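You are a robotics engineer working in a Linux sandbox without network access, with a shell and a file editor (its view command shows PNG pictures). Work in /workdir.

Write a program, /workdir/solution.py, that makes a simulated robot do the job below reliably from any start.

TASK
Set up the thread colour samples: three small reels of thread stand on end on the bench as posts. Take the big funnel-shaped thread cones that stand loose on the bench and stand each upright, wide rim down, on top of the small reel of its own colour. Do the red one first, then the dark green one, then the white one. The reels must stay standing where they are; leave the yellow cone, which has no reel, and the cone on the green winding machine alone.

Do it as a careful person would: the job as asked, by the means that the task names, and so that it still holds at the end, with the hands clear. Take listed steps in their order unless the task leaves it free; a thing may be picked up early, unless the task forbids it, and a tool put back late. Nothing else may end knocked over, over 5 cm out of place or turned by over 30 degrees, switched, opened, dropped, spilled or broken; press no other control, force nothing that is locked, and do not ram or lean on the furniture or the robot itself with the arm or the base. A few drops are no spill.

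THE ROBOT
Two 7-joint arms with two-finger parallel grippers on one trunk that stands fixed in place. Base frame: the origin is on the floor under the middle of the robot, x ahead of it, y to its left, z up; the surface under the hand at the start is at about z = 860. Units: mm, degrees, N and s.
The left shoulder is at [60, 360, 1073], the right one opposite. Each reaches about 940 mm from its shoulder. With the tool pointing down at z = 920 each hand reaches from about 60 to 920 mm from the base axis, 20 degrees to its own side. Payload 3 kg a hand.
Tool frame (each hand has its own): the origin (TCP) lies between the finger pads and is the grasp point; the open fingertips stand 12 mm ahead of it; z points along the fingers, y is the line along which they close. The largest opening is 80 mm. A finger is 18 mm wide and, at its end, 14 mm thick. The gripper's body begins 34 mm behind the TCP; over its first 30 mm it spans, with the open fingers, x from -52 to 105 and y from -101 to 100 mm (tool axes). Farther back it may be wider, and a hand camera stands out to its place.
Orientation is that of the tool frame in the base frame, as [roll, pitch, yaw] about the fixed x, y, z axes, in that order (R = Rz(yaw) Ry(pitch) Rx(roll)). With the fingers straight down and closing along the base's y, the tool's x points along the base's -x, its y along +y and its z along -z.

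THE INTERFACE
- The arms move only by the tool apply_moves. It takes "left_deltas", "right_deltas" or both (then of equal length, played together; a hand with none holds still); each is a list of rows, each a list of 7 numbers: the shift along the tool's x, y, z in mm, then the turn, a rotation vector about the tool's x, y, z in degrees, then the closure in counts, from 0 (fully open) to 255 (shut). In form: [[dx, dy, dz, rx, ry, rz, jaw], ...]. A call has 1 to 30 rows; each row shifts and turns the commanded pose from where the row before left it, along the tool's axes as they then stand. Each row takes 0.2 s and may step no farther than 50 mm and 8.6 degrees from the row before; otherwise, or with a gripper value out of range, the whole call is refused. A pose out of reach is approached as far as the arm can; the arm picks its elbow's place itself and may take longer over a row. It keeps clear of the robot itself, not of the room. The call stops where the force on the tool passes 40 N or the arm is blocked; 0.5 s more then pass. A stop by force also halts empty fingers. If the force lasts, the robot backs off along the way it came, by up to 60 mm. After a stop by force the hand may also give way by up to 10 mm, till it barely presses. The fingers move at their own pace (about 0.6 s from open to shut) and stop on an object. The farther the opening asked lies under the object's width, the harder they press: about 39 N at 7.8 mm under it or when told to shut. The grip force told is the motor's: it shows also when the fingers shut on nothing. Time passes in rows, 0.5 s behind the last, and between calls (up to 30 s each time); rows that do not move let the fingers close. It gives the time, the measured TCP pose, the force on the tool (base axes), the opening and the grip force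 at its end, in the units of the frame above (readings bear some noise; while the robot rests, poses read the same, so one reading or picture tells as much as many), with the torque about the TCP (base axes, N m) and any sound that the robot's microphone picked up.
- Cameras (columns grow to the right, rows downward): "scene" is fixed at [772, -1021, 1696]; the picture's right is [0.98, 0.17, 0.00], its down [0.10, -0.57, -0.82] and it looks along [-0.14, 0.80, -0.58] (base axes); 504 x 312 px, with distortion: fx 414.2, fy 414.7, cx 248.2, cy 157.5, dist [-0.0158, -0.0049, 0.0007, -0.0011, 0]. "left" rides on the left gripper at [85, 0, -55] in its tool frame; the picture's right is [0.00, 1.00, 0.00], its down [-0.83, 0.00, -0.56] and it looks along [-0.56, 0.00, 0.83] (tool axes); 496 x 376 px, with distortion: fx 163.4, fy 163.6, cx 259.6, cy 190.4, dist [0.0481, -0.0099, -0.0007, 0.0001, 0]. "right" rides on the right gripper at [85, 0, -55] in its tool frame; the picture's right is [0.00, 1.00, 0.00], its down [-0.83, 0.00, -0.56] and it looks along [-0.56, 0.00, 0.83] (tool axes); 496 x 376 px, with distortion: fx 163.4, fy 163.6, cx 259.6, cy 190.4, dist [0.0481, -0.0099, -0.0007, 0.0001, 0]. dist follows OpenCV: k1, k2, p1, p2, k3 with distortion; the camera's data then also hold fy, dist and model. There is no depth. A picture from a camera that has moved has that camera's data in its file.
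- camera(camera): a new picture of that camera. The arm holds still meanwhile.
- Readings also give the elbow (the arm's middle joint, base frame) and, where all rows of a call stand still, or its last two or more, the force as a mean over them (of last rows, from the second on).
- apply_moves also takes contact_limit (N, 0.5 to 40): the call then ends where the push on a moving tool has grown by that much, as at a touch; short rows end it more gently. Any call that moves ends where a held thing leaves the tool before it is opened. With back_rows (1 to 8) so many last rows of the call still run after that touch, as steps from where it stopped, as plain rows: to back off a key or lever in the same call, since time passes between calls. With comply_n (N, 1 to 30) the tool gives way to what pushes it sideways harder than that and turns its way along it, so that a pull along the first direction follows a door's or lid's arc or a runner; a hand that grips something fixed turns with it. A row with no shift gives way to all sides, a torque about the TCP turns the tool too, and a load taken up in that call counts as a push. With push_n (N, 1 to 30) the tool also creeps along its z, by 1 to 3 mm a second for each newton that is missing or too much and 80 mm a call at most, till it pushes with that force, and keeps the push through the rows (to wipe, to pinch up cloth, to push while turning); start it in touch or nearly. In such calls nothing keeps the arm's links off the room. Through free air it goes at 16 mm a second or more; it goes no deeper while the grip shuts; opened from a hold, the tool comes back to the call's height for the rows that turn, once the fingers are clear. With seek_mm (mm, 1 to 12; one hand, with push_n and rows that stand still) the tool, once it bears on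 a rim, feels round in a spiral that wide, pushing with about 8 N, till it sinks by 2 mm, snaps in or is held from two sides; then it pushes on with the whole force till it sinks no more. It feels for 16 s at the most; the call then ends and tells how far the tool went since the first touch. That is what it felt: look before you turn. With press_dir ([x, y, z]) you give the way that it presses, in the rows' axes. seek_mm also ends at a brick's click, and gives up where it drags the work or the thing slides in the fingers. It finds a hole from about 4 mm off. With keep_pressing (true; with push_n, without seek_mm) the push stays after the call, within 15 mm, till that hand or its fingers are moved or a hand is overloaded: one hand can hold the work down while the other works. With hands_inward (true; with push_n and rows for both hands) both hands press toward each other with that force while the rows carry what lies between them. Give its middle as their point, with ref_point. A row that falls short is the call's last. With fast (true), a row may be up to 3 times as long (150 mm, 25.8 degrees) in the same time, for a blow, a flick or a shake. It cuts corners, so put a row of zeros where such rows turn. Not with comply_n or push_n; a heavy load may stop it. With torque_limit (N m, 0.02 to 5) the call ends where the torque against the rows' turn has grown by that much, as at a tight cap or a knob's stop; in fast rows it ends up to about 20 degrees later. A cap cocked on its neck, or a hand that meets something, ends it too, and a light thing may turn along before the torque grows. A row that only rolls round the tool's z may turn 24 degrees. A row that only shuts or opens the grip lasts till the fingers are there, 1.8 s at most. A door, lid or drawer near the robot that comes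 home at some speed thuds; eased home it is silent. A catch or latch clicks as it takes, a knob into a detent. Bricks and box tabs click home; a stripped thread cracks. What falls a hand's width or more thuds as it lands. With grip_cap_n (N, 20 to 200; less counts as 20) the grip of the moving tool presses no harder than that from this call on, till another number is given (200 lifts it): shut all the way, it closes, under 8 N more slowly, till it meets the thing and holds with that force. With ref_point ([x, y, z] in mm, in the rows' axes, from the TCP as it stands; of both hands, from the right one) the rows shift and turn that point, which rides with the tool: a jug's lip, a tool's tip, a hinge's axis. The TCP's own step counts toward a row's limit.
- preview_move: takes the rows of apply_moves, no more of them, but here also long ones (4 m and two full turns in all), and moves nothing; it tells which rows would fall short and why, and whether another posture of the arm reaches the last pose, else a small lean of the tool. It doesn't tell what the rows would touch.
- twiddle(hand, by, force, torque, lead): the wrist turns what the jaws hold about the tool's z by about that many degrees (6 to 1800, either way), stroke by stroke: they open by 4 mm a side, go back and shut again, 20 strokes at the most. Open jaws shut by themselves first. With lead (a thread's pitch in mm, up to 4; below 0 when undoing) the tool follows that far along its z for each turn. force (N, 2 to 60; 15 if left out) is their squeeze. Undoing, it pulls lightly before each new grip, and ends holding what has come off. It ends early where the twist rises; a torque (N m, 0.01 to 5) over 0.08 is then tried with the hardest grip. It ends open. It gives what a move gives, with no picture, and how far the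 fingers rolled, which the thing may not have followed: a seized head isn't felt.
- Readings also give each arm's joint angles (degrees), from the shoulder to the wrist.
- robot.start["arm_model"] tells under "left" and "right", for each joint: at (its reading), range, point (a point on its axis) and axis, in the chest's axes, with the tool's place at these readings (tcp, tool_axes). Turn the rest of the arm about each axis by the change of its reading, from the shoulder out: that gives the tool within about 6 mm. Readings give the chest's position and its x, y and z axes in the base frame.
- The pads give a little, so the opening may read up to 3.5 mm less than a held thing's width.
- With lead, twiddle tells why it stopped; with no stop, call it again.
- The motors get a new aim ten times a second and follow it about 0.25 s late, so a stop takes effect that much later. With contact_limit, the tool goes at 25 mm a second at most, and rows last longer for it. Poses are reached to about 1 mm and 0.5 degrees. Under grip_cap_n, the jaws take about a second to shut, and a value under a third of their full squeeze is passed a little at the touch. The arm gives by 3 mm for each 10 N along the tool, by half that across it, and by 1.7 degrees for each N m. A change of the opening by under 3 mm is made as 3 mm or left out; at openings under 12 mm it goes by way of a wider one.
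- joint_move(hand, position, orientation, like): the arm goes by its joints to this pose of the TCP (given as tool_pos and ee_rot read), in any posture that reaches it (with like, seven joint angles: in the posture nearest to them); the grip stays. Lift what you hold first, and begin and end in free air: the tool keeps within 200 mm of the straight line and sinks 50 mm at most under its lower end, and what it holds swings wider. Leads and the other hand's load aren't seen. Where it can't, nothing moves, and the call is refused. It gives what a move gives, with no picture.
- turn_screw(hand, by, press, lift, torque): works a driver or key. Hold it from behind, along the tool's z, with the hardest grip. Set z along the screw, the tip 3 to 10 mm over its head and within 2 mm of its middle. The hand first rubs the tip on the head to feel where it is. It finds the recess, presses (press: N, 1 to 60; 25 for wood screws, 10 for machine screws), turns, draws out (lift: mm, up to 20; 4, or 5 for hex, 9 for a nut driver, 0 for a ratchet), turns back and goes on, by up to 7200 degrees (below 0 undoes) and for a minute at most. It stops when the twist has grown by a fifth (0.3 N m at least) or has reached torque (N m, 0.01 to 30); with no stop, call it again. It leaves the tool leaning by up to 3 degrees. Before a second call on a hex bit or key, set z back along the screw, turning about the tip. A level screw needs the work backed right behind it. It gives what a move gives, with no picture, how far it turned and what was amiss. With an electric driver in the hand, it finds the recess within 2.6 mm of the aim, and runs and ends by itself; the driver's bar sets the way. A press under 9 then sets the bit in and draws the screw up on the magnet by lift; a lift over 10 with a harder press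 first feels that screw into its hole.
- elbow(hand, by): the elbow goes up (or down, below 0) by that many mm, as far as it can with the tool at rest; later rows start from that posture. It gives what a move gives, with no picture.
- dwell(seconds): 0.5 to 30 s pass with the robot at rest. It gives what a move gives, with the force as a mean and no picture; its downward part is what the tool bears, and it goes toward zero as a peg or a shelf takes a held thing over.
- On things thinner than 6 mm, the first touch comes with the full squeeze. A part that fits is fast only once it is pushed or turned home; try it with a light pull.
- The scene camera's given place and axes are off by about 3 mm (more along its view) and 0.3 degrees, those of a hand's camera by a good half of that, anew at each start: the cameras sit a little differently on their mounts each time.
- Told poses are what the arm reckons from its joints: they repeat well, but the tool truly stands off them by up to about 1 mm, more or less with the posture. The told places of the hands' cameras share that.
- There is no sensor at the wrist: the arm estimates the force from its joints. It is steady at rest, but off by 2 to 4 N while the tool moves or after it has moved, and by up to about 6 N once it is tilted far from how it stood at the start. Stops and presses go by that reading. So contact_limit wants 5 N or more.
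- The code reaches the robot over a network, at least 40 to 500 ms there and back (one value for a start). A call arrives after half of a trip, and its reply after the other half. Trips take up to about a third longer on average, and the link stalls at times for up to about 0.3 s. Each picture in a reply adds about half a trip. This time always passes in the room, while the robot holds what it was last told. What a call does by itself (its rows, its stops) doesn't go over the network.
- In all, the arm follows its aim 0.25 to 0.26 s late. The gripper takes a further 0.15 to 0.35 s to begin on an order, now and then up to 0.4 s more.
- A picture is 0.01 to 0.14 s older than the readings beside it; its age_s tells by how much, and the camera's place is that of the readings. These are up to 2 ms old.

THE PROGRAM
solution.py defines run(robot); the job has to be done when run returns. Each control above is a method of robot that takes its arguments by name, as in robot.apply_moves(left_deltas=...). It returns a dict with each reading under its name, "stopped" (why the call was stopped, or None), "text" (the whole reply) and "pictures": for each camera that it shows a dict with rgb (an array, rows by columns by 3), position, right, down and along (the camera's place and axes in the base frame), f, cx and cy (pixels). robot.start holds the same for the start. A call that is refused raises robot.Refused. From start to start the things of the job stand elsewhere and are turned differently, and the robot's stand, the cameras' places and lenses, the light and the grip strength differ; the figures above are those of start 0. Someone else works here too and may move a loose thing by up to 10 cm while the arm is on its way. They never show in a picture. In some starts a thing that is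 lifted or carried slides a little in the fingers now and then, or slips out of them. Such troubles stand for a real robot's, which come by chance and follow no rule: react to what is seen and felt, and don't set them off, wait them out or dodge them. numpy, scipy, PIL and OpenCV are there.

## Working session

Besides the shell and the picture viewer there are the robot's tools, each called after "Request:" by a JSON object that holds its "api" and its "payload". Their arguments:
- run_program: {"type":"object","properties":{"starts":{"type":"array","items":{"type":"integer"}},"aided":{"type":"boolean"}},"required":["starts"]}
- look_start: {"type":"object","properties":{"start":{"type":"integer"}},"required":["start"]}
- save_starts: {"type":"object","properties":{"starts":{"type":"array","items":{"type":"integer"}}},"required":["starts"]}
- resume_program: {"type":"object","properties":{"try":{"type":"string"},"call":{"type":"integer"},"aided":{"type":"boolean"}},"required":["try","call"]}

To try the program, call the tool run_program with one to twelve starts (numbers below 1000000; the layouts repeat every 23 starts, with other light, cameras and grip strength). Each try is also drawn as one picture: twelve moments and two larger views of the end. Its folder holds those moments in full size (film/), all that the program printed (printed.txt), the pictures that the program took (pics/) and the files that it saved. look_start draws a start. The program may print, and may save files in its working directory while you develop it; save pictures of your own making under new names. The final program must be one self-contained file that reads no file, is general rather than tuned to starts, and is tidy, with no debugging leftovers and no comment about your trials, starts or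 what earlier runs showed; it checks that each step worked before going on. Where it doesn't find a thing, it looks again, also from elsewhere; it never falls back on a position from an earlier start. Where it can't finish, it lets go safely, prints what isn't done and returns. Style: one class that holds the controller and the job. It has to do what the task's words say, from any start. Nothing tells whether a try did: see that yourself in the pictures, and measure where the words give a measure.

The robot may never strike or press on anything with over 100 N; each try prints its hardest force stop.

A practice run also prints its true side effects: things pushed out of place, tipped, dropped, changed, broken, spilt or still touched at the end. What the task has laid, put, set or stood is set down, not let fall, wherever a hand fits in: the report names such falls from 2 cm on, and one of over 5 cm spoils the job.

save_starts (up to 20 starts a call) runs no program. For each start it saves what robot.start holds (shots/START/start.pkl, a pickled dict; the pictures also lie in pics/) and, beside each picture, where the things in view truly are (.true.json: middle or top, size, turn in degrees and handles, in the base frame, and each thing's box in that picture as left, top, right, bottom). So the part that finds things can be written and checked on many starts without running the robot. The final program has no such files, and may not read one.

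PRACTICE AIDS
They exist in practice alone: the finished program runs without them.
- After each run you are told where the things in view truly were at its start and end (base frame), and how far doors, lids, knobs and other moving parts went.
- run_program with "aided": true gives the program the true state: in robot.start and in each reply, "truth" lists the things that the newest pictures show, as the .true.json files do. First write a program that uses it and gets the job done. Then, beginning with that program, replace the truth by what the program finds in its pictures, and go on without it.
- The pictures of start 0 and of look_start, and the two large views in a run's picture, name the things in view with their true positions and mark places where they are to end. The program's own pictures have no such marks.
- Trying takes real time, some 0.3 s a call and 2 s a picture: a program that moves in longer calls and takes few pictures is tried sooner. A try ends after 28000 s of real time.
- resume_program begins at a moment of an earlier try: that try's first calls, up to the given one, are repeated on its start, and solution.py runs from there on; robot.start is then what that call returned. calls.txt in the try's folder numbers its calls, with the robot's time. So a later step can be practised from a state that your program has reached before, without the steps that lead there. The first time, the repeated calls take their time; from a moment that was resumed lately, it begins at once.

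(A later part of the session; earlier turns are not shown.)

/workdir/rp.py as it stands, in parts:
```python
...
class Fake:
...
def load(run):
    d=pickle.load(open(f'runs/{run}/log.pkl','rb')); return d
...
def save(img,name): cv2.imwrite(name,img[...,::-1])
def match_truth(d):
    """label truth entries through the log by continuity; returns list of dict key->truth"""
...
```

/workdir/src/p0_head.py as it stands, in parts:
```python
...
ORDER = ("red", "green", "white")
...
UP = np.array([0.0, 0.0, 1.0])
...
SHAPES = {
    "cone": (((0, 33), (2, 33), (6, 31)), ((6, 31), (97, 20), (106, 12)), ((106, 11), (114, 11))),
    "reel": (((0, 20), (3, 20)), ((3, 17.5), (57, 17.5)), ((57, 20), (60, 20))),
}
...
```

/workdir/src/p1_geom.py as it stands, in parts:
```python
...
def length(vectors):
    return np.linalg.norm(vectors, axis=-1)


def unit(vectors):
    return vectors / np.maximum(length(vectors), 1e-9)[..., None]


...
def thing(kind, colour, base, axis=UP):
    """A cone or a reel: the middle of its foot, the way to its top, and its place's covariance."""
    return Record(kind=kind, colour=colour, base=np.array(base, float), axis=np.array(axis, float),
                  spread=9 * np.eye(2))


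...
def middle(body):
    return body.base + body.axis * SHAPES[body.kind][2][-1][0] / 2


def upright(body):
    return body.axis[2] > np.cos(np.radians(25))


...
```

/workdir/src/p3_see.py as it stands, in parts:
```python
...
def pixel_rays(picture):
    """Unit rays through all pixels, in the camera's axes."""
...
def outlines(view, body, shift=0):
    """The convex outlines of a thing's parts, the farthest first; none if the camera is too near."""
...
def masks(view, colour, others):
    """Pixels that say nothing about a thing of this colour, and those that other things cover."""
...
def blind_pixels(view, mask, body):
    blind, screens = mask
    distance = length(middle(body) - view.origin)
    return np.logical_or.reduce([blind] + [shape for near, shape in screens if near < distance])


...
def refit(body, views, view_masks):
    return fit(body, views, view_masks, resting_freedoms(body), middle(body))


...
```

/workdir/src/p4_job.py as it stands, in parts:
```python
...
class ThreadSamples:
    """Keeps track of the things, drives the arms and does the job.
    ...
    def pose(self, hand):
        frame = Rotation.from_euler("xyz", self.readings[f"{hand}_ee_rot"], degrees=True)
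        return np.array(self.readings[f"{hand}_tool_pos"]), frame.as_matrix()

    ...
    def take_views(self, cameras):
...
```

```bash
cd /workdir && sed -n 1,75p runs/005_start3/printed.txt | cut -c1-190; echo; grep -v '^ ' runs/005_start5/printed.txt | head -36 | cut -c1-190
```

```text
     1.5 r rows  3 [599.9, -164.8, 1170.8] [179.9, 10.0, -165.1] q[15, -4, 5, 111, 0, 63, 5] w80.0 F[-0.7, -0.9, 1.3] 
     3.3 l rows  4 [599.9, 165.8, 1169.6] [179.9, 9.8, 165.1] q[12, -4, 8, 111, 0, 63, 5] w80.0 F[0.5, 0.3, -1.1] 
LOOK0 l/r/s CHANGED cr(0,-2,0) 0.99/3.0 cg(0,-2,0) 1.00/3.0 cy[858,48,860] 0.98/3.0 cw(0,-1,0) 0.93/3.0 rr(2,-1,0) 0.97/2.9 rg(2,-1,0) 0.89/2.8 rw(1,-2,0) 0.94/2.6 
PLAN red left tilt 20 via None
     8.4 r rows  7 [561.0, -400.7, 1200.3] [179.9, 14.9, -134.9] q[8, -17, -14, 120, 8, 67, -54] w80.0 F[-0.3, -1.6, 2.3] 
    11.3 l rows  9 [630.6, -45.3, 1006.8] [180.0, 19.9, 156.5] q[24, 22, 13, 105, -16, 35, 23] w80.0 F[1.6, 0.6, -1.0] 
LOOK1 l CHANGED cr(-1,-1,0) 0.32/1.0 cg(0,-3,0) 1.00/1.0 cy[859,49,860] 0.98/1.0 rr(4,-0,0) 0.98/0.7 rg(3,-1,0) 0.94/1.0 rw(2,-3,0) 0.85/1.0 
PLAN red left tilt 20 via None
    14.5 l rows  7 [581.0, -36.3, 1006.1] [-180.0, 20.2, 148.8] q[21, 15, 17, 117, -12, 30, 15] w80.0 F[2.7, -0.3, -0.9] 
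LOOK2 l ok cr(-0,-1,0) 0.99/1.0 cg(1,-3,0) 0.99/1.0 cy[860,49,860] 0.89/1.0 rg(3,-1,0) 0.95/1.0 
    16.1 l rows  1 [580.7, -37.2, 992.6] [-180.0, 20.2, 148.8] q[22, 16, 16, 117, -13, 28, 16] w80.0 F[0.6, -0.4, -0.4] 
    18.7 l rows  9 [580.4, -37.4, 948.2] [-179.9, 19.5, 148.8] q[23, 20, 15, 118, -16, 24, 18] w80.0 F[2.6, 0.7, 0.5] 
LOOK3 l ok cr(-1,-1,0) 0.96/1.0 cy[861,49,860] 0.91/1.0 rg(4,-0,0) 0.97/0.5 
    21.3 l rows  1 [580.4, -37.5, 948.5] [-179.8, 19.5, 148.4] q[22, 20, 15, 118, -16, 24, 17] w44.4 F[2.6, 0.8, 0.4] 
LOOK4 l ok cr(1,-0,1)t1/0 HELD 0.98/1.0 cg(1,-4,0) 0.98/1.0 cy[862,49,860] 0.80/1.0 
    24.0 l rows  3 [580.0, -37.8, 983.3] [179.8, 19.8, 148.3] q[22, 17, 16, 117, -14, 28, 16] w34.8 F[0.5, 0.8, -2.5] 
LOOK5 l ok cr(-0,1,6)t0/1 HELD 0.96/1.0 cg(1,-4,0) 1.00/1.0 cy[862,49,860] 0.88/1.0 rg(4,-1,0) 0.95/1.0 
    26.2 l rows 21 [579.9, -37.2, 1050.2] [-179.8, 19.7, 148.4] q[20, 11, 18, 114, -9, 36, 12] w0.0 F[1.8, 0.3, -0.8] stopped in row 4 (left hand): the held thing left the tool; the commande
The red cone: the cone slipped out of the fingers.
    28.1 l rows  1 [580.1, -37.0, 1050.1] [-179.8, 19.7, 148.4] q[20, 11, 18, 114, -9, 36, 12] w79.6 F[2.1, 0.2, -0.5] 
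    29.6 l rows  4 [580.3, -36.5, 1089.8] [-179.8, 19.7, 148.4] q[20, 9, 18, 111, -7, 41, 11] w79.6 F[1.4, 1.2, -1.4] 
LOOK6 l/r/s CHANGED cr(1,-1,0) 0.99/3.0 cg(1,-3,0) 1.00/3.0 cy[861,49,860] 0.97/3.0 cw(2,-2,0) 0.87/2.3 rr(4,-1,0) 0.97/2.1 rg(4,-1,0) 0.92/2.6 rw(2,-3,0) 0.95/2.7 
PLAN red left tilt 20 via None
    33.3 l rows  4 [583.9, -41.3, 1006.8] [-179.9, 20.2, 148.5] q[21, 16, 17, 116, -12, 30, 15] w79.6 F[1.7, -0.6, -1.4] 
LOOK7 l ok cr(1,-2,0) 1.00/1.0 cg(1,-3,0) 1.00/1.0 cy[862,49,860] 0.89/1.0 rg(4,-1,0) 0.96/1.0 
    34.8 l rows  1 [583.6, -42.0, 993.3] [179.8, 19.9, 148.3] q[22, 17, 16, 116, -14, 29, 16] w79.6 F[0.9, 1.1, -0.5] 
    37.6 l rows 10 [583.6, -42.2, 946.7] [179.8, 19.9, 148.9] q[24, 21, 14, 117, -17, 24, 19] w79.6 F[2.3, 1.1, -1.2] 
LOOK8 l ok cr(-0,-1,0) 0.95/1.0 cg(1,-4,0) 0.99/0.5 cy[862,49,860] 0.88/1.0 
    40.2 l rows  1 [583.8, -42.1, 947.1] [179.9, 19.9, 148.9] q[24, 21, 14, 117, -17, 24, 19] w43.2 F[2.1, 1.3, -1.1] 
LOOK9 l ok cr(2,-1,1)t1/0 HELD 0.98/1.0 cg(1,-4,0) 0.96/1.0 cy[863,49,860] 0.80/1.0 
    42.1 l rows  3 [583.9, -41.5, 982.3] [179.9, 19.8, 148.9] q[22, 18, 16, 116, -14, 28, 17] w43.2 F[1.6, -0.3, -2.8] 
LOOK10 l ok cr(2,-1,2)t1/0 HELD 0.98/1.0 cg(1,-4,0) 1.00/1.0 cy[863,49,860] 0.90/1.0 rg(4,-1,0) 0.95/1.0 
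    47.9 l rows 21 [802.4, 158.1, 1043.4] [-179.5, 21.0, 149.0] q[2, 32, 16, 85, -2, 44, -16] w43.2 F[1.3, 0.0, -3.4] 
LOOK11 l/s ok cr(0,-1,2)t0/1 HELD 0.96/2.0 cg(1,-4,0) 0.99/1.0 cy[859,48,860] 0.88/1.9 cw(2,-2,0) 0.88/1.0 rr(3,-1,0) 0.94/1.6 rg(2,-1,0) 0.88/1.5 rw(0,-2,0) 0.90/1.9 
    50.5 l rows  4 [803.3, 157.9, 1019.5] [-179.9, 21.3, 148.8] q[2, 33, 16, 86, -3, 41, -16] w43.2 F[2.4, 0.1, -2.3] 
LOOK12 l/s ok cr(1,-1,2)t0/1 HELD 0.96/2.0 cg(1,-4,0) 0.99/1.0 cy[858,48,860] 0.89/2.0 cw(2,-2,0) 0.89/1.0 rr(3,-2,0) 0.96/1.5 rg(2,-1,0) 0.87/1.5 rw(0,-2,0) 0.88/1.9 
    52.5 l rows  1 [803.0, 156.8, 1013.6] [-179.5, 21.0, 149.0] q[2, 34, 16, 86, -3, 41, -16] w43.2 F[1.4, 1.2, -1.0] 
    54.9 l rows 14 [803.2, 156.7, 1007.4] [-179.6, 20.9, 149.0] q[2, 34, 15, 86, -3, 40, -16] w43.2 F[2.0, 0.5, 0.8] stopped in row 8 (left hand): the force on the tool changed by as much as
    56.7 l rows 10 [803.1, 156.8, 1007.4] [-179.6, 20.9, 149.0] q[2, 34, 15, 86, -3, 40, -16] w43.2 F[2.7, 0.4, 1.3] stopped in row 5 (left hand): the force on the tool changed by as much as
LOOK13 l ok cr(1,-1,2)t0/1 HELD 0.97/1.0 cy[857,47,860] 0.85/1.0 rg(1,-1,0) 0.93/0.5 rw(0,-0,0) 0.84/1.0 
    58.8 l rows  1 [803.1, 156.8, 1007.3] [-179.6, 20.9, 149.0] q[2, 34, 15, 86, -3, 40, -16] w80.0 F[2.5, 0.3, 0.6] 
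    60.6 l rows  5 [802.9, 156.5, 1064.5] [-179.5, 20.9, 149.0] q[2, 31, 16, 83, -2, 47, -16] w80.0 F[2.0, 1.0, -1.5] 
LOOK14 l ok cr(-0,-2,0) 0.97/1.0 cy[857,47,860] 0.92/1.0 rw(0,-0,0) 0.92/1.0 
PLAN green left tilt 20 via None
    65.7 l rows 16 [619.3, -186.0, 1007.0] [-180.0, 20.1, 135.9] q[29, 37, 19, 83, -16, 42, 9] w80.0 F[2.0, 0.7, -0.9] 
LOOK15 l ok cg(0,-2,0) 0.99/1.0 rw(0,-1,0) 0.88/1.0 
    67.2 l rows  1 [618.6, -184.0, 993.1] [179.9, 20.2, 135.5] q[29, 38, 19, 84, -17, 41, 9] w80.0 F[1.9, 1.3, -0.3] 
    70.0 l rows 10 [618.3, -183.5, 948.0] [179.9, 20.1, 135.6] q[30, 41, 18, 85, -18, 36, 10] w80.0 F[0.0, 0.2, -0.8] 
LOOK16 l ok cg(-0,-1,0) 0.91/1.0 rw(0,-2,0) 0.88/1.0 
    72.8 l rows  1 [618.2, -183.8, 948.1] [180.0, 20.1, 135.6] q[30, 41, 18, 85, -18, 36, 10] w45.2 F[0.2, 0.5, -1.2] 
LOOK17 l ok cg(-0,-0,-0)t4/0 HELD 0.87/1.0 rw(0,-2,0) 0.89/1.0 
    74.7 l rows  3 [618.6, -183.7, 982.5] [180.0, 20.0, 135.6] q[30, 38, 19, 84, -17, 40, 9] w45.2 F[1.0, 0.2, -3.2] 
LOOK18 l ok cg(-1,1,-0)t4/0 HELD 0.89/1.0 rw(0,-2,0) 0.89/1.0 
    80.5 l rows 21 [731.4, 131.4, 1045.8] [180.0, 15.9, 167.0] q[10, 22, 10, 98, -8, 45, 11] w45.2 F[1.3, 0.4, -1.6] 
LOOK19 l/s ok cr(-0,-1,0) 0.99/1.4 cg(0,-1,2)t5/4 HELD 0.89/2.0 cy[857,47,860] 0.84/1.3 cw(2,-2,0) 0.88/1.0 rr(2,-2,0) 0.89/0.9 rg(1,-1,0) 0.85/1.6 rw(0,-2,0) 0.89/1.9 
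    83.3 l rows  5 [728.1, 133.0, 1020.3] [-179.5, 19.9, 167.3] q[10, 21, 9, 104, -8, 35, 12] w45.2 F[2.4, 0.7, -2.4] 
LOOK20 l/s ok cr(0,-1,0) 1.00/1.3 cg(1,-1,1)t1/0 HELD 0.90/1.9 cy[856,47,860] 0.84/1.3 cw(1,-2,0) 0.88/1.0 rr(2,-2,0) 0.88/0.9 rg(2,-1,0) 0.88/1.4 rw(0,-1,0) 0.88/1.9 
    85.3 l rows  1 [728.4, 132.7, 1014.3] [-179.6, 20.9, 167.2] q[11, 22, 9, 105, -9, 33, 12] w45.2 F[2.2, 0.7, -2.8] 
    87.7 l rows 14 [728.1, 133.0, 1008.0] [-179.6, 20.8, 167.2] q[11, 22, 9, 105, -9, 33, 12] w45.2 F[2.5, 2.3, -1.3] stopped in row 8 (left hand): the force on the tool changed by as much a
    89.4 l rows 10 [728.2, 133.1, 1007.9] [-179.6, 20.9, 167.2] q[11, 22, 9, 105, -9, 32, 12] w45.2 F[2.7, 2.0, -0.9] stopped in row 4 (left hand): the force on the tool changed by as much a
LOOK21 l ok cg(1,-1,1)t1/0 HELD 0.89/1.0 rw(0,-0,0) 0.89/1.0 
    91.3 l rows  1 [728.3, 133.1, 1007.9] [-179.6, 20.9, 167.2] q[11, 22, 9, 105, -9, 32, 12] w80.0 F[2.6, 2.2, -1.3] 
    93.1 l rows  5 [727.3, 132.5, 1066.2] [-179.6, 20.9, 167.2] q[10, 18, 10, 102, -8, 40, 11] w80.0 F[1.4, 0.6, -1.7] 
LOOK22 l ok cr(1,-1,0) 0.99/0.9 cg(1,-1,0) 0.99/1.0 cy[857,47,860] 0.93/0.8 rw(0,-1,0) 0.93/1.0 
PLAN white right tilt 20 via None
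    97.1 l rows 11 [559.0, 398.9, 1200.7] [179.8, 15.0, 134.9] q[-3, -17, -5, 121, 11, 67, -56] w80.0 F[1.9, -0.2, -0.2] 
   101.3 r rows 16 [539.7, 71.8, 1006.3] [179.9, 19.8, -137.9] q[28, 13, 15, 119, -6, 29, 4] w80.0 F[-2.0, 1.3, -0.1] 
LOOK23 r ok cg(1,-1,0) 1.00/1.0 cy[857,47,860] 0.85/1.0 cw(-0,-2,0) 0.84/1.0 rg(2,-1,0) 0.98/1.0 
   103.1 r rows  1 [539.1, 69.6, 991.9] [-179.8, 20.3, -138.3] q[28, 14, 14, 120, -8, 26, 6] w80.0 F[-0.4, 0.0, 1.4] 
   105.7 r rows  9 [538.9, 70.6, 948.3] [180.0, 19.9, -138.4] q[29, 18, 13, 121, -10, 22, 7] w80.0 F[0.2, -0.6, 1.1] 
LOOK24 r CHANGED cg(1,-1,0) 0.98/0.8 cw(-1,-3,0) 0.78/1.0 rg(2,-1,0) 0.98/1.0 MISSING [('cone', 'yellow')]
   108.2 r rows  5 [538.6, 70.2, 1006.2] [180.0, 19.9, -138.4] q[27, 13, 15, 119, -6, 29, 5] w80.0 F[0.2, -0.9, 0.8] 
LOOK25 l/r/s ok cr(0,-2,0) 0.98/2.0 cg(1,-2,0) 0.97/3.0 cy[857,47,860] 0.87/2.5 cw(-1,-3,0) 0.89/3.0 rr(2,-2,0) 0.90/1.4 rg(2,-2,0) 0.90/2.3 rw(0,-2,0) 0.81/1.8 
PLAN white right tilt 20 via None
   112.4 r rows  7 [538.3, 70.3, 1006.4] [180.0, 20.0, -137.9] q[27, 13, 15, 119, -6, 29, 4] w80.0 F[0.5, -1.0, 1.1] 

LOOK0 l/r/s CHANGED cr(0,2,0) 1.00/3.0 cg(0,2,0) 0.99/3.0 cy[927,52,860] 0.98/3.0 cw(-0,2,0) 0.97/3.0 rr(0,2,0) 0.96/2.2 rg(0,2,0) 0.91/2.4 rw(0,4,0) 0.94/2.4 
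PLAN red left tilt 20 via None
LOOK1 l ok cr(0,1,0) 1.00/1.0 cg(0,2,0) 0.99/0.9 cy[926,49,860] 0.99/0.5 rg(-0,0,0) 0.91/1.0 rw(-1,1,0) 0.96/1.0 
LOOK2 l ok cr(2,-1,0) 0.98/1.0 rg(-1,-1,0) 0.85/1.0 rw(-2,0,0) 0.92/0.7 
LOOK3 l ok cr(1,-1,-2)t0/0 HELD 0.97/1.0 rg(-2,-1,0) 0.83/1.0 rw(-5,0,0) 0.91/0.7 
LOOK4 l ok cr(2,-1,-1)t1/0 HELD 0.99/1.0 rg(-2,-0,0) 0.91/1.0 rw(-6,1,0) 0.95/1.0 
The red cone: the cone slipped out of the fingers.
LOOK5 l/r/s CHANGED cr(-0,1,0) 0.99/3.0 cg(0,2,0) 0.99/3.0 cy[926,49,860] 0.98/3.0 cw(1,-1,0) 0.92/2.1 rr(-1,-1,0) 0.95/0.8 rg(-1,-0,0) 0.89/1.9 rw(-4,0,0) 0.97/2.1 
PLAN red left tilt 20 via None
LOOK6 l ok cr(0,1,0) 1.00/1.0 cg(0,2,0) 1.00/0.9 cy[926,49,860] 0.99/0.5 rg(-1,-0,0) 0.90/1.0 rw(-4,0,0) 0.96/1.0 
LOOK7 l ok cr(1,-0,0) 0.97/1.0 rg(-1,-1,0) 0.80/1.0 rw(-4,0,0) 0.92/0.7 
LOOK8 l ok cr(1,-0,-1)t0/0 HELD 0.97/1.0 rg(-2,-1,0) 0.79/1.0 rw(-5,0,0) 0.92/0.7 
LOOK9 l ok cr(1,-1,-2)t1/0 HELD 0.98/1.0 rg(-2,-1,0) 0.91/1.0 rw(-6,1,0) 0.95/1.0 
The red cone: the cone slipped out of the fingers.
LOOK10 l/r/s CHANGED cr(-0,-0,0) 0.99/3.0 cg(-0,2,0) 0.99/3.0 cy[925,49,860] 0.98/3.0 cw(1,-1,0) 0.92/2.1 rr(-1,-1,0) 0.95/0.8 rg(-1,-1,0) 0.88/1.9 rw(-4,0,0) 0.97/2.1 
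PLAN red left tilt 20 via None
LOOK11 l ok cr(0,-0,0) 1.00/1.0 cg(-0,2,0) 1.00/0.9 cy[925,48,860] 0.99/0.6 rg(-1,-1,0) 0.91/1.0 rw(-4,-0,0) 0.97/1.0 
LOOK12 l ok cr(2,-2,0) 0.96/1.0 rg(-2,-1,0) 0.79/1.0 rw(-5,0,0) 0.93/0.7 
LOOK13 l ok cr(1,-0,-1)t0/0 HELD 0.96/1.0 rg(-2,-1,0) 0.82/1.0 rw(-6,0,0) 0.91/0.7 
LOOK14 l ok cr(1,-0,-2)t1/0 HELD 0.97/1.0 rg(-2,-1,0) 0.90/1.0 rw(-6,1,0) 0.97/1.0 
LOOK15 l/s ok cr(1,-0,-1)t0/1 HELD 0.98/1.0 cg(1,2,0) 0.99/1.8 cy[925,48,860] 0.98/1.0 rr(-0,-1,0) 0.95/0.6 rg(1,-0,0) 0.93/1.0 rw(-3,0,0) 0.74/1.5 
LOOK16 l/s CHANGED cr(1,1,-1)t0/1 HELD 0.98/1.0 cg(1,1,0) 0.99/1.9 cy[925,49,860] 0.99/1.0 rr(1,-1,0) 0.99/0.5 rg(1,0,0) 0.92/1.0 MISSING [('reel', 'white')]
LOOK17 l ok cr(1,-0,-2)t0/1 HELD 0.97/1.0 cg(1,1,0) 1.00/1.0 rr(1,-1,0) 0.95/0.6 rg(1,0,0) 0.93/1.0 rw(1,-1,0) 0.73/1.0 
LOOK18 l/s ok cr(1,0,-2)t0/1 HELD 0.98/1.0 cg(1,1,0) 0.99/1.9 cy[925,49,860] 0.98/1.0 rr(1,-0,0) 0.95/0.6 rg(2,1,0) 0.92/1.0 rw(1,-0,0) 0.74/1.5 
LOOK19 l/s ok cr(1,-0,-1)t0/1 HELD 0.98/1.0 cg(1,1,0) 0.99/1.8 cy[925,49,860] 0.98/1.0 rr(1,-0,0) 0.98/0.5 rg(2,1,0) 0.92/1.0 rw(0,0,0) 0.76/1.6 
LOOK20 l CHANGED cr(1,-0,-1)t0/1 HELD 0.98/1.0 cg(1,0,0) 1.00/0.7 rg(2,1,0) 0.92/1.0 MISSING [('reel', 'white')]
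LOOK21 l ok cr(1,-0,-2)t0/1 HELD 0.97/1.0 cg(1,1,0) 1.00/1.0 rr(1,-0,0) 0.94/0.6 rg(2,1,0) 0.92/1.0 rw(1,1,0) 0.75/1.0 
LOOK22 l/s CHANGED cr(1,0,-1)t0/1 HELD 0.98/1.0 cg(1,0,0) 0.99/1.9 cy[924,49,860] 0.99/1.0 rr(1,-0,0) 0.95/0.6 rg(2,1,0) 0.93/1.0 MISSING [('reel', 'white')]
LOOK23 l/r/s ok cr(0,1,-1)t0/1 HELD 0.96/2.0 cg(1,1,0) 0.99/2.9 cy[924,50,860] 0.92/2.0 cw(0,-1,0) 0.92/1.0 rr(1,-0,0) 0.93/1.1 rg(2,1,0) 0.88/1.6 rw(-0,3,0) 0.80/2.0 
LOOK24 l/s ok cr(0,-0,-2)t0/1 HELD 0.98/1.0 cg(1,1,0) 0.99/1.9 cy[924,50,860] 0.99/1.0 rr(1,-0,0) 0.95/0.6 rg(2,1,0) 0.92/1.0 rw(0,2,0) 0.75/1.5 
LOOK25 l/s ok cr(0,0,-2)t0/1 HELD 0.99/1.0 cg(1,1,0) 0.99/1.9 cy[924,51,860] 0.99/1.0 rg(2,1,0) 0.91/1.0 rw(0,1,0) 0.73/1.6 
LOOK26 l ok cr(1,-0,-1)t0/1 HELD 1.00/1.0 cg(2,1,0) 1.00/0.7 rg(2,2,0) 0.90/1.0 rw(0,1,0) 0.73/1.0 
LOOK27 l ok cr(-0,1,0) 1.00/1.0 cg(1,1,0) 1.00/1.0 rg(2,2,0) 0.93/0.9 rw(0,1,0) 0.78/1.0 
PLAN green right tilt 20 via None
LOOK28 r ok cr(-1,2,0) 0.96/0.8 cg(1,1,0) 1.00/1.0 cy[924,51,860] 0.93/0.8 rr(0,1,0) 0.99/1.0 rg(2,2,0) 0.91/1.0 rw(0,2,0) 0.99/1.0 
LOOK29 r CHANGED cg(1,2,0) 0.90/1.0 rg(1,3,0) 0.90/1.0 rw(1,2,0) 0.83/0.7 MISSING [('cone', 'yellow')]
```

```bash
cd /workdir && sed -n 10,48p runs/005_start5/printed.txt | cut -c1-170 | grep -v LOOK; head -50 runs/005_start5/calls.txt | cut -c1-200 | sed -n 14,40p; python3 - <<'EOF'
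from rp import *
d=load('005_start5'); T=match_truth(d)
for i in range(0,16): print(i,T[i]['cone','red'])
for s in range(6):
    d=load(f'005_start{s}')
    for e in d['log']:
        if e['readings'].get('stopped') and 'left the' in e['readings']['stopped']: print(e['readings']['text'])
print(d['log'][4]['readings']['text'])
EOF
```

```text
    14.8 l rows  1 [622.0, -53.1, 948.4] [179.9, 19.9, 123.7] q[20, 27, 17, 108, -1, 28, -22] w79.9 F[0.2, 0.4, -0.3] 
    16.9 l rows  1 [622.5, -53.5, 948.6] [179.8, 19.9, 123.7] q[20, 27, 17, 107, -1, 28, -22] w43.4 F[-0.3, 0.0, -1.1] 
    18.3 l rows  3 [622.2, -53.9, 983.7] [179.8, 19.9, 123.7] q[19, 24, 18, 106, 0, 32, -22] w43.4 F[0.4, 0.7, -1.3] 
    20.3 l rows 21 [630.3, -46.8, 1040.0] [179.8, 20.0, 123.7] q[18, 20, 18, 103, 1, 39, -23] w13.0 F[-2.5, -0.4, 0.0] stopped in row 5 (left hand): the held thing left t
The red cone: the cone slipped out of the fingers.
    21.9 l rows  1 [630.5, -46.4, 1039.9] [179.8, 19.9, 123.7] q[18, 20, 18, 103, 1, 39, -23] w79.6 F[-0.9, -0.6, 0.2] 
    23.5 l rows  5 [629.9, -46.9, 1090.3] [179.8, 20.0, 123.7] q[17, 17, 19, 100, 2, 45, -23] w79.6 F[-0.4, 0.0, -0.3] 
PLAN red left tilt 20 via None
    25.9 l rows  4 [620.7, -52.4, 1006.0] [179.8, 20.0, 123.7] q[18, 22, 18, 106, 0, 34, -22] w79.6 F[-1.0, 0.6, -0.4] 
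    26.9 l rows  1 [622.1, -52.2, 992.4] [-179.7, 20.2, 123.9] q[18, 23, 18, 106, 1, 33, -23] w79.6 F[-0.8, 0.4, 1.3] 
    29.2 l rows  9 [621.9, -51.6, 948.2] [179.8, 19.9, 123.6] q[19, 27, 17, 108, -1, 28, -22] w79.6 F[0.3, -1.2, 0.4] 
    31.3 l rows  1 [622.0, -51.6, 948.5] [179.7, 19.9, 123.6] q[19, 27, 17, 108, -1, 28, -22] w43.4 F[0.4, -1.1, 0.4] 
    32.7 l rows  3 [621.9, -52.1, 983.5] [179.7, 19.9, 123.6] q[19, 24, 18, 107, 0, 32, -22] w43.4 F[0.1, 0.0, -0.9] 
    34.9 l rows 21 [629.6, -45.6, 1044.8] [179.7, 20.0, 123.7] q[17, 20, 19, 103, 1, 39, -23] w14.8 F[-1.0, 0.3, -0.5] stopped in row 6 (left hand): the held thing left t
The red cone: the cone slipped out of the fingers.
    36.5 l rows  1 [629.8, -45.4, 1044.8] [179.7, 20.0, 123.7] q[17, 20, 19, 103, 1, 39, -23] w79.9 F[-1.0, 0.3, -0.1] 
    37.9 l rows  4 [630.5, -45.9, 1089.9] [179.7, 20.0, 123.7] q[17, 17, 19, 100, 2, 45, -23] w79.9 F[0.9, -0.4, -0.3] 
PLAN red left tilt 20 via None
    40.3 l rows  4 [621.2, -51.6, 1005.9] [179.7, 20.0, 123.7] q[18, 22, 19, 106, 0, 34, -22] w79.9 F[-0.2, 0.5, 0.7] 
    41.3 l rows  1 [622.4, -52.9, 993.0] [-179.8, 20.2, 123.9] q[18, 23, 19, 106, 1, 33, -22] w79.9 F[-0.3, 0.2, 1.5] 
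    43.9 l rows 10 [621.7, -51.7, 948.1] [-179.6, 19.8, 123.5] q[18, 27, 18, 108, 0, 28, -23] w79.9 F[0.4, -0.2, 0.8] 
    44.8 l rows  1 [624.1, -53.7, 948.3] [179.6, 20.0, 123.8] q[20, 27, 17, 107, -1, 28, -22] w79.9 F[0.0, 0.3, 1.4] 
    46.9 l rows  1 [624.1, -53.6, 948.5] [179.6, 20.1, 123.8] q[19, 27, 17, 107, -1, 28, -22] w43.4 F[-0.1, 0.3, 1.6] 
    48.3 l rows  3 [624.0, -53.7, 983.3] [179.6, 20.1, 123.8] q[19, 24, 18, 106, 0, 32, -22] w43.4 F[0.9, -0.1, -1.9] 
    53.4 l rows 20 [849.5, 141.1, 1047.6] [179.4, 20.7, 134.4] q[6, 45, 12, 62, 2, 56, -33] w43.4 F[0.8, -0.3, -1.7] 
14 17.0 s camera
15 18.3 s apply_moves
16 18.4 s camera
17 20.3 s apply_moves
18 21.9 s apply_moves
19 23.5 s apply_moves
20 23.6 s camera
21 23.7 s camera
22 23.9 s camera
23 25.9 s apply_moves
24 25.9 s camera
25 26.9 s apply_moves
26 29.2 s apply_moves
27 29.3 s camera
28 31.3 s apply_moves
29 31.4 s camera
30 32.7 s apply_moves
31 32.8 s camera
32 34.9 s apply_moves
33 36.5 s apply_moves
34 37.9 s apply_moves
35 38.0 s camera
36 38.1 s camera
37 38.3 s camera
38 40.3 s apply_moves
39 40.3 s camera
40 41.3 s apply_moves
0 {'name': 'thread cone', 'centre': [620.0, -53.0, 917.0], 'size': [66.0, 63.0, 114.0], 'yaw': 19.0, 'tilt': 0, 'foot_top_z': [860.0, 974.0]}
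1 {'name': 'thread cone', 'centre': [620.0, -53.0, 917.0], 'size': [66.0, 63.0, 114.0], 'yaw': 19.0, 'tilt': 0, 'foot_top_z': [860.0, 974.0]}
2 {'name': 'thread cone', 'centre': [620.0, -53.0, 917.0], 'size': [66.0, 63.0, 114.0], 'yaw': 19.0, 'tilt': 0, 'foot_top_z': [860.0, 974.0]}
3 {'name': 'thread cone', 'centre': [621.0, -52.0, 917.0], 'size': [66.0, 63.0, 114.0], 'yaw': 19.0, 'tilt': 0, 'foot_top_z': [860.0, 974.0]}
4 {'name': 'thread cone', 'centre': [621.0, -52.0, 952.0], 'size': [66.0, 63.0, 114.0], 'yaw': 19.0, 'tilt': 0, 'foot_top_z': [895.0, 1009.0]}
5 {'name': 'thread cone', 'centre': [621.0, -53.0, 917.0], 'size': [66.0, 63.0, 114.0], 'yaw': 18.0, 'tilt': 0, 'foot_top_z': [860.0, 974.0]}
6 {'name': 'thread cone', 'centre': [621.0, -53.0, 917.0], 'size': [66.0, 63.0, 114.0], 'yaw': 18.0, 'tilt': 0, 'foot_top_z': [860.0, 974.0]}
7 {'name': 'thread cone', 'centre': [621.0, -53.0, 917.0], 'size': [66.0, 63.0, 114.0], 'yaw': 18.0, 'tilt': 0, 'foot_top_z': [860.0, 974.0]}
8 {'name': 'thread cone', 'centre': [622.0, -52.0, 917.0], 'size': [66.0, 63.0, 114.0], 'yaw': 18.0, 'tilt': 0, 'foot_top_z': [860.0, 974.0]}
9 {'name': 'thread cone', 'centre': [622.0, -52.0, 952.0], 'size': [66.0, 63.0, 114.0], 'yaw': 18.0, 'tilt': 0, 'foot_top_z': [895.0, 1009.0]}
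10 {'name': 'thread cone', 'centre': [622.0, -52.0, 917.0], 'size': [66.0, 63.0, 114.0], 'yaw': 18.0, 'tilt': 0, 'foot_top_z': [860.0, 974.0]}
11 {'name': 'thread cone', 'centre': [622.0, -52.0, 917.0], 'size': [66.0, 63.0, 114.0], 'yaw': 18.0, 'tilt': 0, 'foot_top_z': [860.0, 974.0]}
12 {'name': 'thread cone', 'centre': [622.0, -52.0, 917.0], 'size': [66.0, 63.0, 114.0], 'yaw': 18.0, 'tilt': 0, 'foot_top_z': [860.0, 974.0]}
13 {'name': 'thread cone', 'centre': [623.0, -52.0, 917.0], 'size': [66.0, 63.0, 114.0], 'yaw': 18.0, 'tilt': 0, 'foot_top_z': [860.0, 974.0]}
14 {'name': 'thread cone', 'centre': [623.0, -52.0, 952.0], 'size': [66.0, 63.0, 114.0], 'yaw': 18.0, 'tilt': 0, 'foot_top_z': [895.0, 1009.0]}
15 {'name': 'thread cone', 'centre': [848.0, 143.0, 1016.0], 'size': [66.0, 63.0, 114.0], 'yaw': 29.0, 'tilt': 1, 'foot_top_z': [959.0, 1073.0]}
clock: 18.3
left_tool_pos: [622.2, -53.9, 983.7]
left_ee_rot: [179.8, 19.9, 123.7]
left_force: [0.4, 0.7, -1.3]
left_moment: [-0.16, -0.07, 0.08]
left_gripper_width: 43.4
left_grasp_force: 29.3
left_joint angles: [19.1, 24.1, 17.8, 106.4, 0.0, 31.9, -22.0]
left_elbow: [241.0, 271.0, 1330.0]
right_tool_pos: [559.8, -399.9, 1199.3]
right_ee_rot: [-179.9, 15.2, -134.8]
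right_force: [2.1, 0.6, 1.8]
right_moment: [-0.02, 0.42, 0.0]
right_gripper_width: 79.9
right_grasp_force: 0.1
right_joint angles: [3.8, -17.1, -10.9, 120.8, 9.5, 66.7, -55.2]
right_elbow: [46.0, -377.0, 1399.1]
left joints allow a turn about the tool's z of: [220.0, -160.0]
chest position: [0.1, 0.1, 1073.0]
chest axes: [[1.0, 0.0, -0.0002], [0.0, 1.0, 0.0], [0.0002, 0.0, 1.0]]
```

```bash
cd /workdir && cat > mkset.py <<'EOF'
# collect distinct (picture, readings, truth poses) samples from logs
from rp import *
import glob, os
def true_body(k,t,hint=None):
    H=114 if k[0]=='cone' else 60
    if t['tilt']<1: return thing(k[0],k[1],np.array(t['centre'])-[0,0,H/2])
    return None
out=[]
for run in sys.argv[2:]:
  for f in sorted(glob.glob(f'runs/{run}*/log.pkl')):
    name=f.split('/')[1]; d=load(name); T=match_truth(d); seen=set(); allT={}
    for i,e in enumerate(d['log']):
        allT.update(T[i])
        for cam,p in e['pics']:
            r=e['readings']
            sig=(cam,)+tuple(np.round(np.r_[r['left_tool_pos'],r['right_tool_pos']]/12).astype(int)) if cam=='scene' else (cam,)+tuple(np.round(np.array(r[cam+'_tool_pos'])/8).astype(int))+(e['carrier'],len([k for k in e['things'] if e['things'][k]['base'][2]>900]))
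            if sig in seen: continue
            seen.add(sig)
            nxt=d['log'][min(i+1,len(d['log'])-1)]
            out.append(dict(run=name,i=i,cam=cam,pic=p,readings=r,truth=dict(allT),carrier=e['carrier'],load=e['load'],things=e['things'],after=nxt['things'],arm_model=d['start']['arm_model']))
print(len(out)); pickle.dump(out,open(sys.argv[1],'wb'))
EOF
python3 mkset.py set1.pkl 005
cat > ev2.py <<'EOF'
from rp import *
np.set_printoptions(precision=1,suppress=True,linewidth=200)
RAYS={}
def view_of(s):
    r=dict(s['readings'],arm_model=s['arm_model'],pictures={})
    job=ThreadSamples(Fake(r)); 
    key=(s['run'],s['cam'])
    if key not in RAYS: RAYS[key]=pixel_rays(s['pic'])
    job.rays={s['cam']:RAYS[key]}; job.robot.pics={s['cam']:s['pic']}
    v=job.take_views([s['cam']])
    return job,(v[0] if v else None)
def bodies_of(s,job):
    B={}
    for k,t in s['truth'].items():
        H=114 if k[0]=='cone' else 60
        axis=UP
        if t['tilt']>10:
            c=[b for b in (s['after'].get(k),s['things'].get(k)) if b and b['axis'][2]<0.9]
            if s['load'] and k==('cone',s['load']['colour']): c=[dict(axis=job.pose(s['carrier'])[1]@s['load']['axis'])]
            if not c: continue
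            axis=c[0]['axis']
        B[k]=thing(k[0],k[1],np.array(t['centre'])-axis*H/2,axis)
    if ('cone','yellow') not in B and ('cone','yellow') in s['after']: B['cone','yellow']=Record(**s['after']['cone','yellow'])
    return B
if __name__=='__main__':
    S=pickle.load(open(sys.argv[1],'rb')); res=[]
    for n,s in enumerate(S):
        job,v=view_of(s)
        if v is None: continue
        B=bodies_of(s,job)
        for k,b in B.items():
            if s['load'] and k==('cone',s['load']['colour']): continue
            vm=[masks(v,k[1],[o for kk,o in B.items() if kk!=k])]
            f=refit(b,[v],vm)
            if f.support>=0.5:
                e=(f.base-b.base)[:2]
                res.append((n,k,f.rating,f.support,e,np.sqrt(e@np.linalg.solve(f.spread+0.3*np.eye(2),e)),length(middle(b)-v.origin),s['cam']))
    pickle.dump(res,open('res.pkl','wb'))
    for k in ThreadSamples.KEYS:
        R=[r for r in res if r[1]==k]; rt=np.array([r[2] for r in R]); z=np.array([r[5] for r in R])
        near=np.array([r[4] for r in R if r[6]<220] or [[0,0]])
        print(k,len(R),'rating pct 0,2,10,50',np.round(np.percentile(rt,[0,2,10,50])*100),'z pct 50,90,99',np.percentile(z,[50,90,99]),'near err mean',near.mean(0),'max',length(near).max().round(1))
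    for r in sorted(res,key=lambda r:r[2])[:30]: print(r[0],S[r[0]]['run'],S[r[0]]['i'],r[7],r[1],'%.2f/%.1f'%r[2:4],r[4],'d',int(r[6]))
EOF
time python3 ev2.py set1.pkl
```

```text
304
('cone', 'red') 186 rating pct 0,2,10,50 [75. 87. 96. 99.] z pct 50,90,99 [0.7 2.  3.5] near err mean [-0.4 -0.2] max 7.9
('cone', 'green') 148 rating pct 0,2,10,50 [75. 81. 89. 99.] z pct 50,90,99 [0.9 1.6 3.6] near err mean [ 0.1 -0.1] max 5.2
('cone', 'yellow') 206 rating pct 0,2,10,50 [62. 68. 87. 98.] z pct 50,90,99 [0.8 1.7 3.5] near err mean [0. 0.] max 0.0
('cone', 'white') 132 rating pct 0,2,10,50 [49. 77. 80. 89.] z pct 50,90,99 [0.7 1.4 2.8] near err mean [-0.8 -0.6] max 4.5
('reel', 'red') 174 rating pct 0,2,10,50 [23. 39. 71. 95.] z pct 50,90,99 [1.  2.  3.6] near err mean [0.5 1.6] max 5.8
('reel', 'green') 215 rating pct 0,2,10,50 [53. 71. 83. 91.] z pct 50,90,99 [0.8 1.8 2.9] near err mean [ 0.6 -0.1] max 9.1
('reel', 'white') 222 rating pct 0,2,10,50 [55. 71. 81. 93.] z pct 50,90,99 [0.8 1.9 3.5] near err mean [1.  0.8] max 3.3
225 005_start4 36 left ('reel', 'red') 0.23/0.9 [-0.4  2.7] d 249
266 005_start4 116 left ('reel', 'red') 0.37/1.0 [-0.3  3.9] d 238
255 005_start4 76 left ('reel', 'red') 0.38/1.0 [-0.8  2.9] d 242
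262 005_start4 96 left ('reel', 'red') 0.39/1.0 [-0.6  2.8] d 241
238 005_start4 56 left ('reel', 'red') 0.40/1.0 [-0.7  3.3] d 242
6 005_start0 3 right ('cone', 'white') 0.49/0.6 [-1.2 -0.1] d 231
10 005_start0 13 right ('cone', 'white') 0.50/0.7 [-1.6  0.3] d 232
4 005_start0 2 left ('reel', 'green') 0.53/0.5 [ 3.5 -3.5] d 754
177 005_start3 93 right ('reel', 'white') 0.55/0.6 [ 1.3 -1.1] d 201
162 005_start3 19 left ('reel', 'green') 0.61/0.6 [ 1.7 -1.1] d 207
194 005_start4 5 scene ('reel', 'red') 0.62/0.8 [1.7 4.6] d 1147
169 005_start3 24 right ('cone', 'yellow') 0.62/1.0 [ 5.8 -4.5] d 395
101 005_start2 29 right ('reel', 'green') 0.64/1.0 [0.2 1.8] d 501
172 005_start3 27 right ('cone', 'yellow') 0.65/1.0 [ 7.8 -4. ] d 396
258 005_start4 82 scene ('reel', 'red') 0.65/0.6 [2.6 6.2] d 1147
20 005_start1 3 left ('reel', 'white') 0.66/0.5 [2.  1.6] d 333
296 005_start5 32 right ('cone', 'yellow') 0.67/0.9 [2.9 3.5] d 431
297 005_start5 35 right ('cone', 'yellow') 0.67/0.9 [5.4 5.1] d 431
292 005_start5 29 right ('cone', 'yellow') 0.68/1.0 [4.5 4.5] d 430
257 005_start4 81 scene ('reel', 'red') 0.68/0.6 [2.6 6.2] d 1147
204 005_start4 13 scene ('reel', 'green') 0.68/0.8 [-0.7  5.4] d 1194
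20 005_start1 3 left ('cone', 'yellow') 0.69/0.7 [12.6  4.9] d 319
234 005_start4 52 scene ('reel', 'red') 0.69/0.5 [2.6 5.5] d 1147
246 005_start4 61 scene ('reel', 'red') 0.70/0.6 [2.9 6.4] d 1147
300 005_start5 63 right ('cone', 'yellow') 0.70/0.8 [5.  4.2] d 429
232 005_start4 50 scene ('reel', 'red') 0.70/0.5 [2.9 5.7] d 1147
248 005_start4 62 scene ('reel', 'red') 0.70/0.6 [2.7 6.6] d 1147
230 005_start4 38 scene ('reel', 'red') 0.70/0.5 [2.8 5.5] d 1147
107 005_start2 32 right ('reel', 'green') 0.70/0.8 [-0.1  0.9] d 542
211 005_start4 23 scene ('reel', 'red') 0.71/0.5 [2.8 5.5] d 1147
real	0m20.418s
user	0m20.416s
sys	0m0.228s
```

```bash
cd /workdir && cat > sh2.py <<'EOF'
from ev2 import *
S=pickle.load(open(sys.argv[1],'rb')); res=pickle.load(open('res.pkl','rb'))
tiles=[]; used=set()
for r in sorted(res,key=lambda r:r[2]):
    n,k=r[:2]; s=S[n]
    if (s['run'],k,s['cam']) in used: continue
    used.add((s['run'],k,s['cam']))
    job,v=view_of(s); B=bodies_of(s,job); b=B[k]
    vm=masks(v,k[1],[o for kk,o in B.items() if kk!=k]); bl=blind_pixels(v,vm,b)
    pts=np.vstack([p.pixels for p in outlines(v,b)]); c=np.clip((pts.min(0)+pts.max(0))/2,0,[495,375]); R=max(20,min(110,0.7*np.ptp(pts,axis=0).max()))
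    M=np.array([[110/R,0,110-c[0]*110/R],[0,110/R,110-c[1]*110/R]])
    a=cv2.warpAffine(((v.rgb/255)**0.7*255).astype(np.uint8),M,(220,220),flags=cv2.INTER_CUBIC)
    m=np.dstack([v.maps[k[1]]*255]*3).astype(np.uint8); m[bl,2]=160; m[bl,0]//=2; m[bl,1]//=2
    m=cv2.warpAffine(m,M,(220,220),flags=cv2.INTER_NEAREST)
    for p in outlines(v,b): cv2.polylines(m,[np.round((p.pixels@M[:,:2].T+M[:,2])*16).astype(np.int32)],True,(255,80,0),1,cv2.LINE_AA,4)
    cv2.putText(a,f"{n} {k[0][0]}{k[1][0]} {r[2]:.2f}/{r[3]:.1f}",(2,14),0,0.5,(0,255,255),1)
    tiles.append(np.hstack([a,m]))
    if len(tiles)==16: break
save(np.vstack([np.hstack(tiles[i:i+4]) for i in range(0,16,4)]),'v/a.png')
EOF
python3 sh2.py set1.pkl
```

```text
(no output)
```

View /workdir/v/a.png

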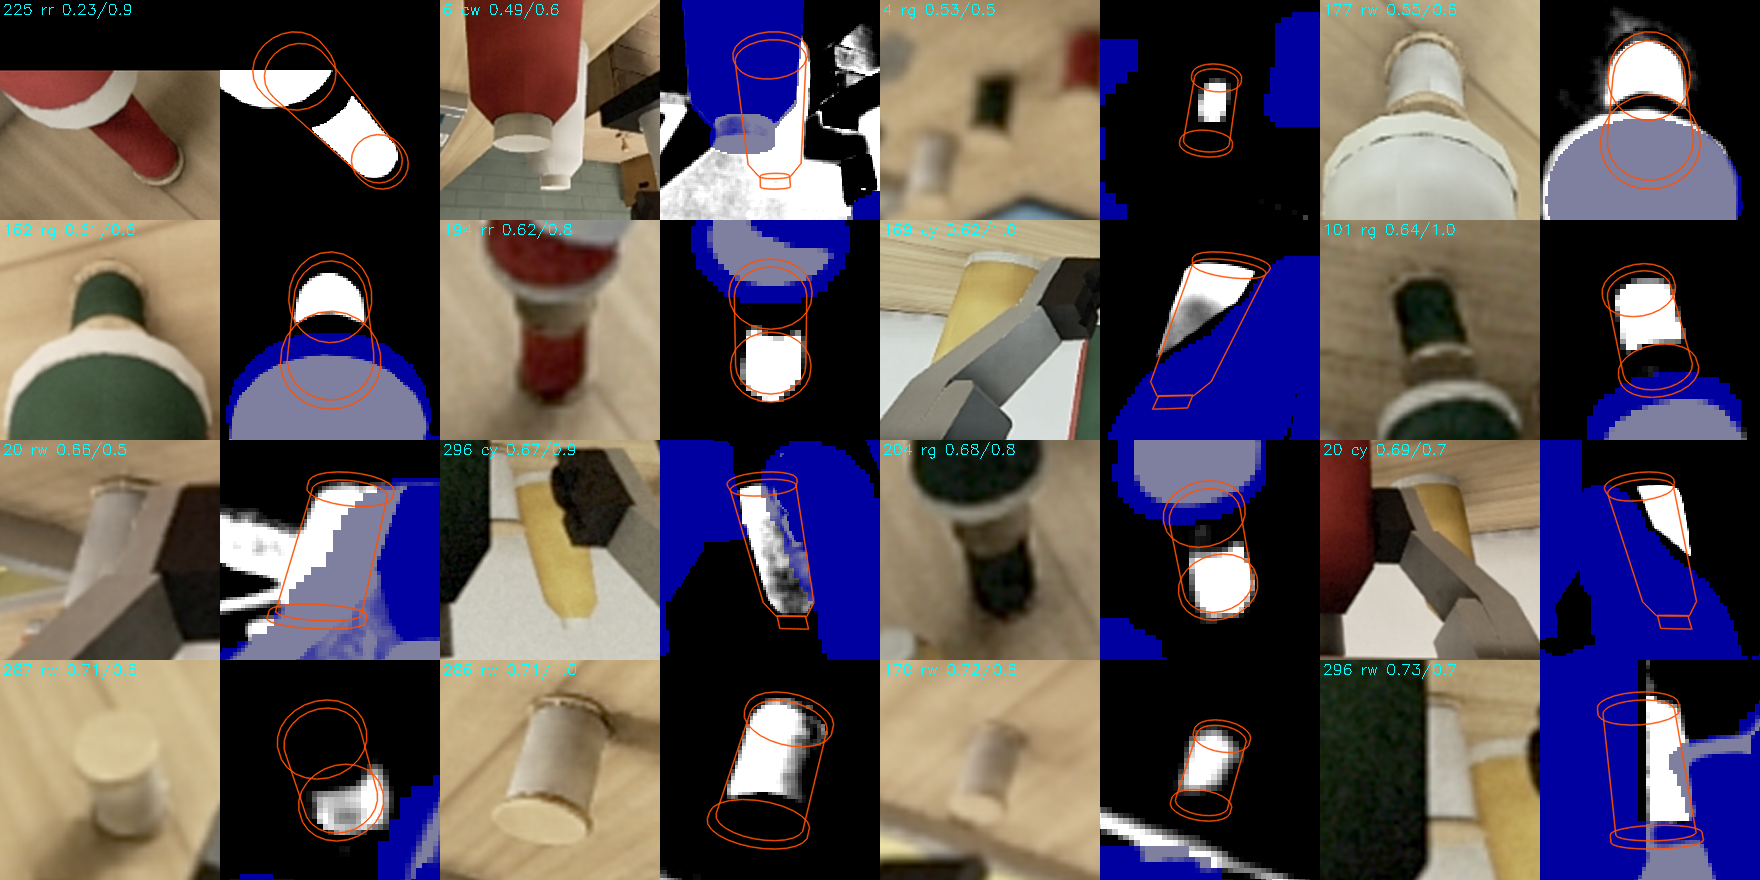

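```bash
cd /workdir && cat > cal.py <<'EOF'
from ev2 import *
S=pickle.load(open(sys.argv[1],'rb'))
items=[]
for s in S:
    if s['cam']=='scene': continue
    job,v=view_of(s)
    if v is None: continue
    B=bodies_of(s,job)
    for k,b in B.items():
        if k[1]=='yellow' or not upright(b) or s['truth'][k]['tilt']>0: continue
        if s['load'] and k==('cone',s['load']['colour']): continue
        if length(middle(b)-v.origin)>450: continue
        vm=[masks(v,k[1],[o for kk,o in B.items() if kk!=k])]
        f=refit(b,[v],vm)
        if f.support>0.5 and f.rating>0.72: items.append((s,v,vm,k,b))
def ev(kind):
    rows=[]
    for s,v,vm,k,b in items:
        if k[0]!=kind: continue
        f=refit(b,[v],vm); away=unit((b.base-v.origin)*[1,1,0])
        rows.append((ORDER.index(k[1]),length(middle(b)-v.origin),(f.base-b.base)@away,b.base[2]>900,f.rating))
    r=np.array(rows); o=''
    for c in range(3):
        for lo,hi in((0,230),(230,450)):
            m=(r[:,0]==c)&(r[:,1]>lo)&(r[:,1]<=hi); o+=f" {ORDER[c][0]}{hi}: {r[m,2].mean():.1f}±{r[m,2].std():.1f}"
    return o+f" rms {np.sqrt((r[:,2]**2).mean()):.2f} rating {r[:,4].mean():.3f}"
print(len(items))
for r,h,ht,R in[(17.5,3,57,20),(17.5,4,56,20),(17.5,5,55,20),(17,3,57,20),(17,4,56,20),(16.5,3,57,20),(17,4,57,20),(17,3,56,20)]:
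    SHAPES['reel']=(((0,R),(h,R)),((h,r),(ht,r)),((ht,R),(60,R)))
    print(r,h,ht,R,ev('reel'))
for r0,h0,r1 in[(31,6,20),(31,5,20),(31.5,6,20),(31,6,20.5),(31.5,5,20.5),(30.5,6,19.5)]:
    SHAPES['cone']=(((0,33),(2,33),(h0,r0)),((h0,r0),(97,r1),(106,12)),((106,11),(114,11)))
    print(r0,h0,r1,ev('cone'))
EOF
time python3 cal.py set1.pkl
```

```text
528
17.5 3 57 20  r230: 1.1±2.5 r450: 3.0±4.1 g230: 0.9±2.4 g450: 2.0±2.3 w230: 0.0±1.1 w450: 1.1±4.3 rms 3.85 rating 0.912
17.5 4 56 20  r230: 1.1±2.5 r450: 1.2±3.9 g230: 1.0±1.0 g450: 1.8±2.1 w230: 1.2±0.7 w450: 0.6±3.7 rms 3.24 rating 0.923
17.5 5 55 20  r230: 1.1±2.8 r450: -0.3±4.1 g230: 1.1±0.9 g450: 1.6±2.1 w230: 1.9±1.0 w450: 0.4±3.1 rms 3.06 rating 0.926
17 3 57 20  r230: 0.5±2.3 r450: 2.8±4.4 g230: 0.2±2.7 g450: 1.6±2.4 w230: -0.6±1.2 w450: 0.3±4.5 rms 3.84 rating 0.925
17 4 56 20  r230: 0.6±2.2 r450: 1.0±3.8 g230: 0.2±1.4 g450: 1.3±2.1 w230: 0.5±0.8 w450: 0.1±4.1 rms 3.21 rating 0.933
16.5 3 57 20  r230: -0.0±2.2 r450: 2.5±4.7 g230: -0.5±2.9 g450: 1.1±2.5 w230: -1.2±1.3 w450: -0.4±4.9 rms 4.02 rating 0.930
17 4 57 20  r230: 0.0±2.0 r450: 1.0±4.0 g230: -0.4±2.1 g450: 0.7±2.1 w230: -0.5±1.1 w450: -0.2±4.4 rms 3.35 rating 0.927
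17 3 56 20  r230: 1.0±2.4 r450: 2.8±4.0 g230: 0.7±2.0 g450: 2.2±2.2 w230: 0.4±0.9 w450: 0.6±4.3 rms 3.76 rating 0.931
31 6 20  r230: -0.3±2.1 r450: 1.3±6.1 g230: 1.0±1.6 g450: 0.5±3.5 w230: -1.8±1.4 w450: 1.1±1.4 rms 3.63 rating 0.955
31 5 20  r230: 0.3±2.3 r450: 2.4±6.9 g230: 1.6±1.8 g450: 1.1±4.8 w230: -1.8±1.4 w450: 1.1±1.4 rms 4.36 rating 0.950
31.5 6 20  r230: 0.2±1.9 r450: 2.0±5.8 g230: 1.4±1.6 g450: 1.3±3.1 w230: -1.7±1.3 w450: 1.1±1.4 rms 3.53 rating 0.960
31 6 20.5  r230: 0.1±1.8 r450: 1.7±5.5 g230: 1.5±1.7 g450: 0.9±3.0 w230: -1.5±1.2 w450: 1.0±1.4 rms 3.34 rating 0.959
31.5 5 20.5  r230: 1.2±1.8 r450: 3.4±6.1 g230: 2.3±1.6 g450: 2.6±3.1 w230: -1.4±1.2 w450: 1.0±1.4 rms 4.07 rating 0.961
30.5 6 19.5  r230: -1.2±2.7 r450: 0.3±7.1 g230: 0.4±1.7 g450: -1.1±5.7 w230: -2.0±1.5 w450: 1.2±1.4 rms 4.57 rating 0.935
real	0m36.976s
user	0m35.717s
sys	0m1.420s
```

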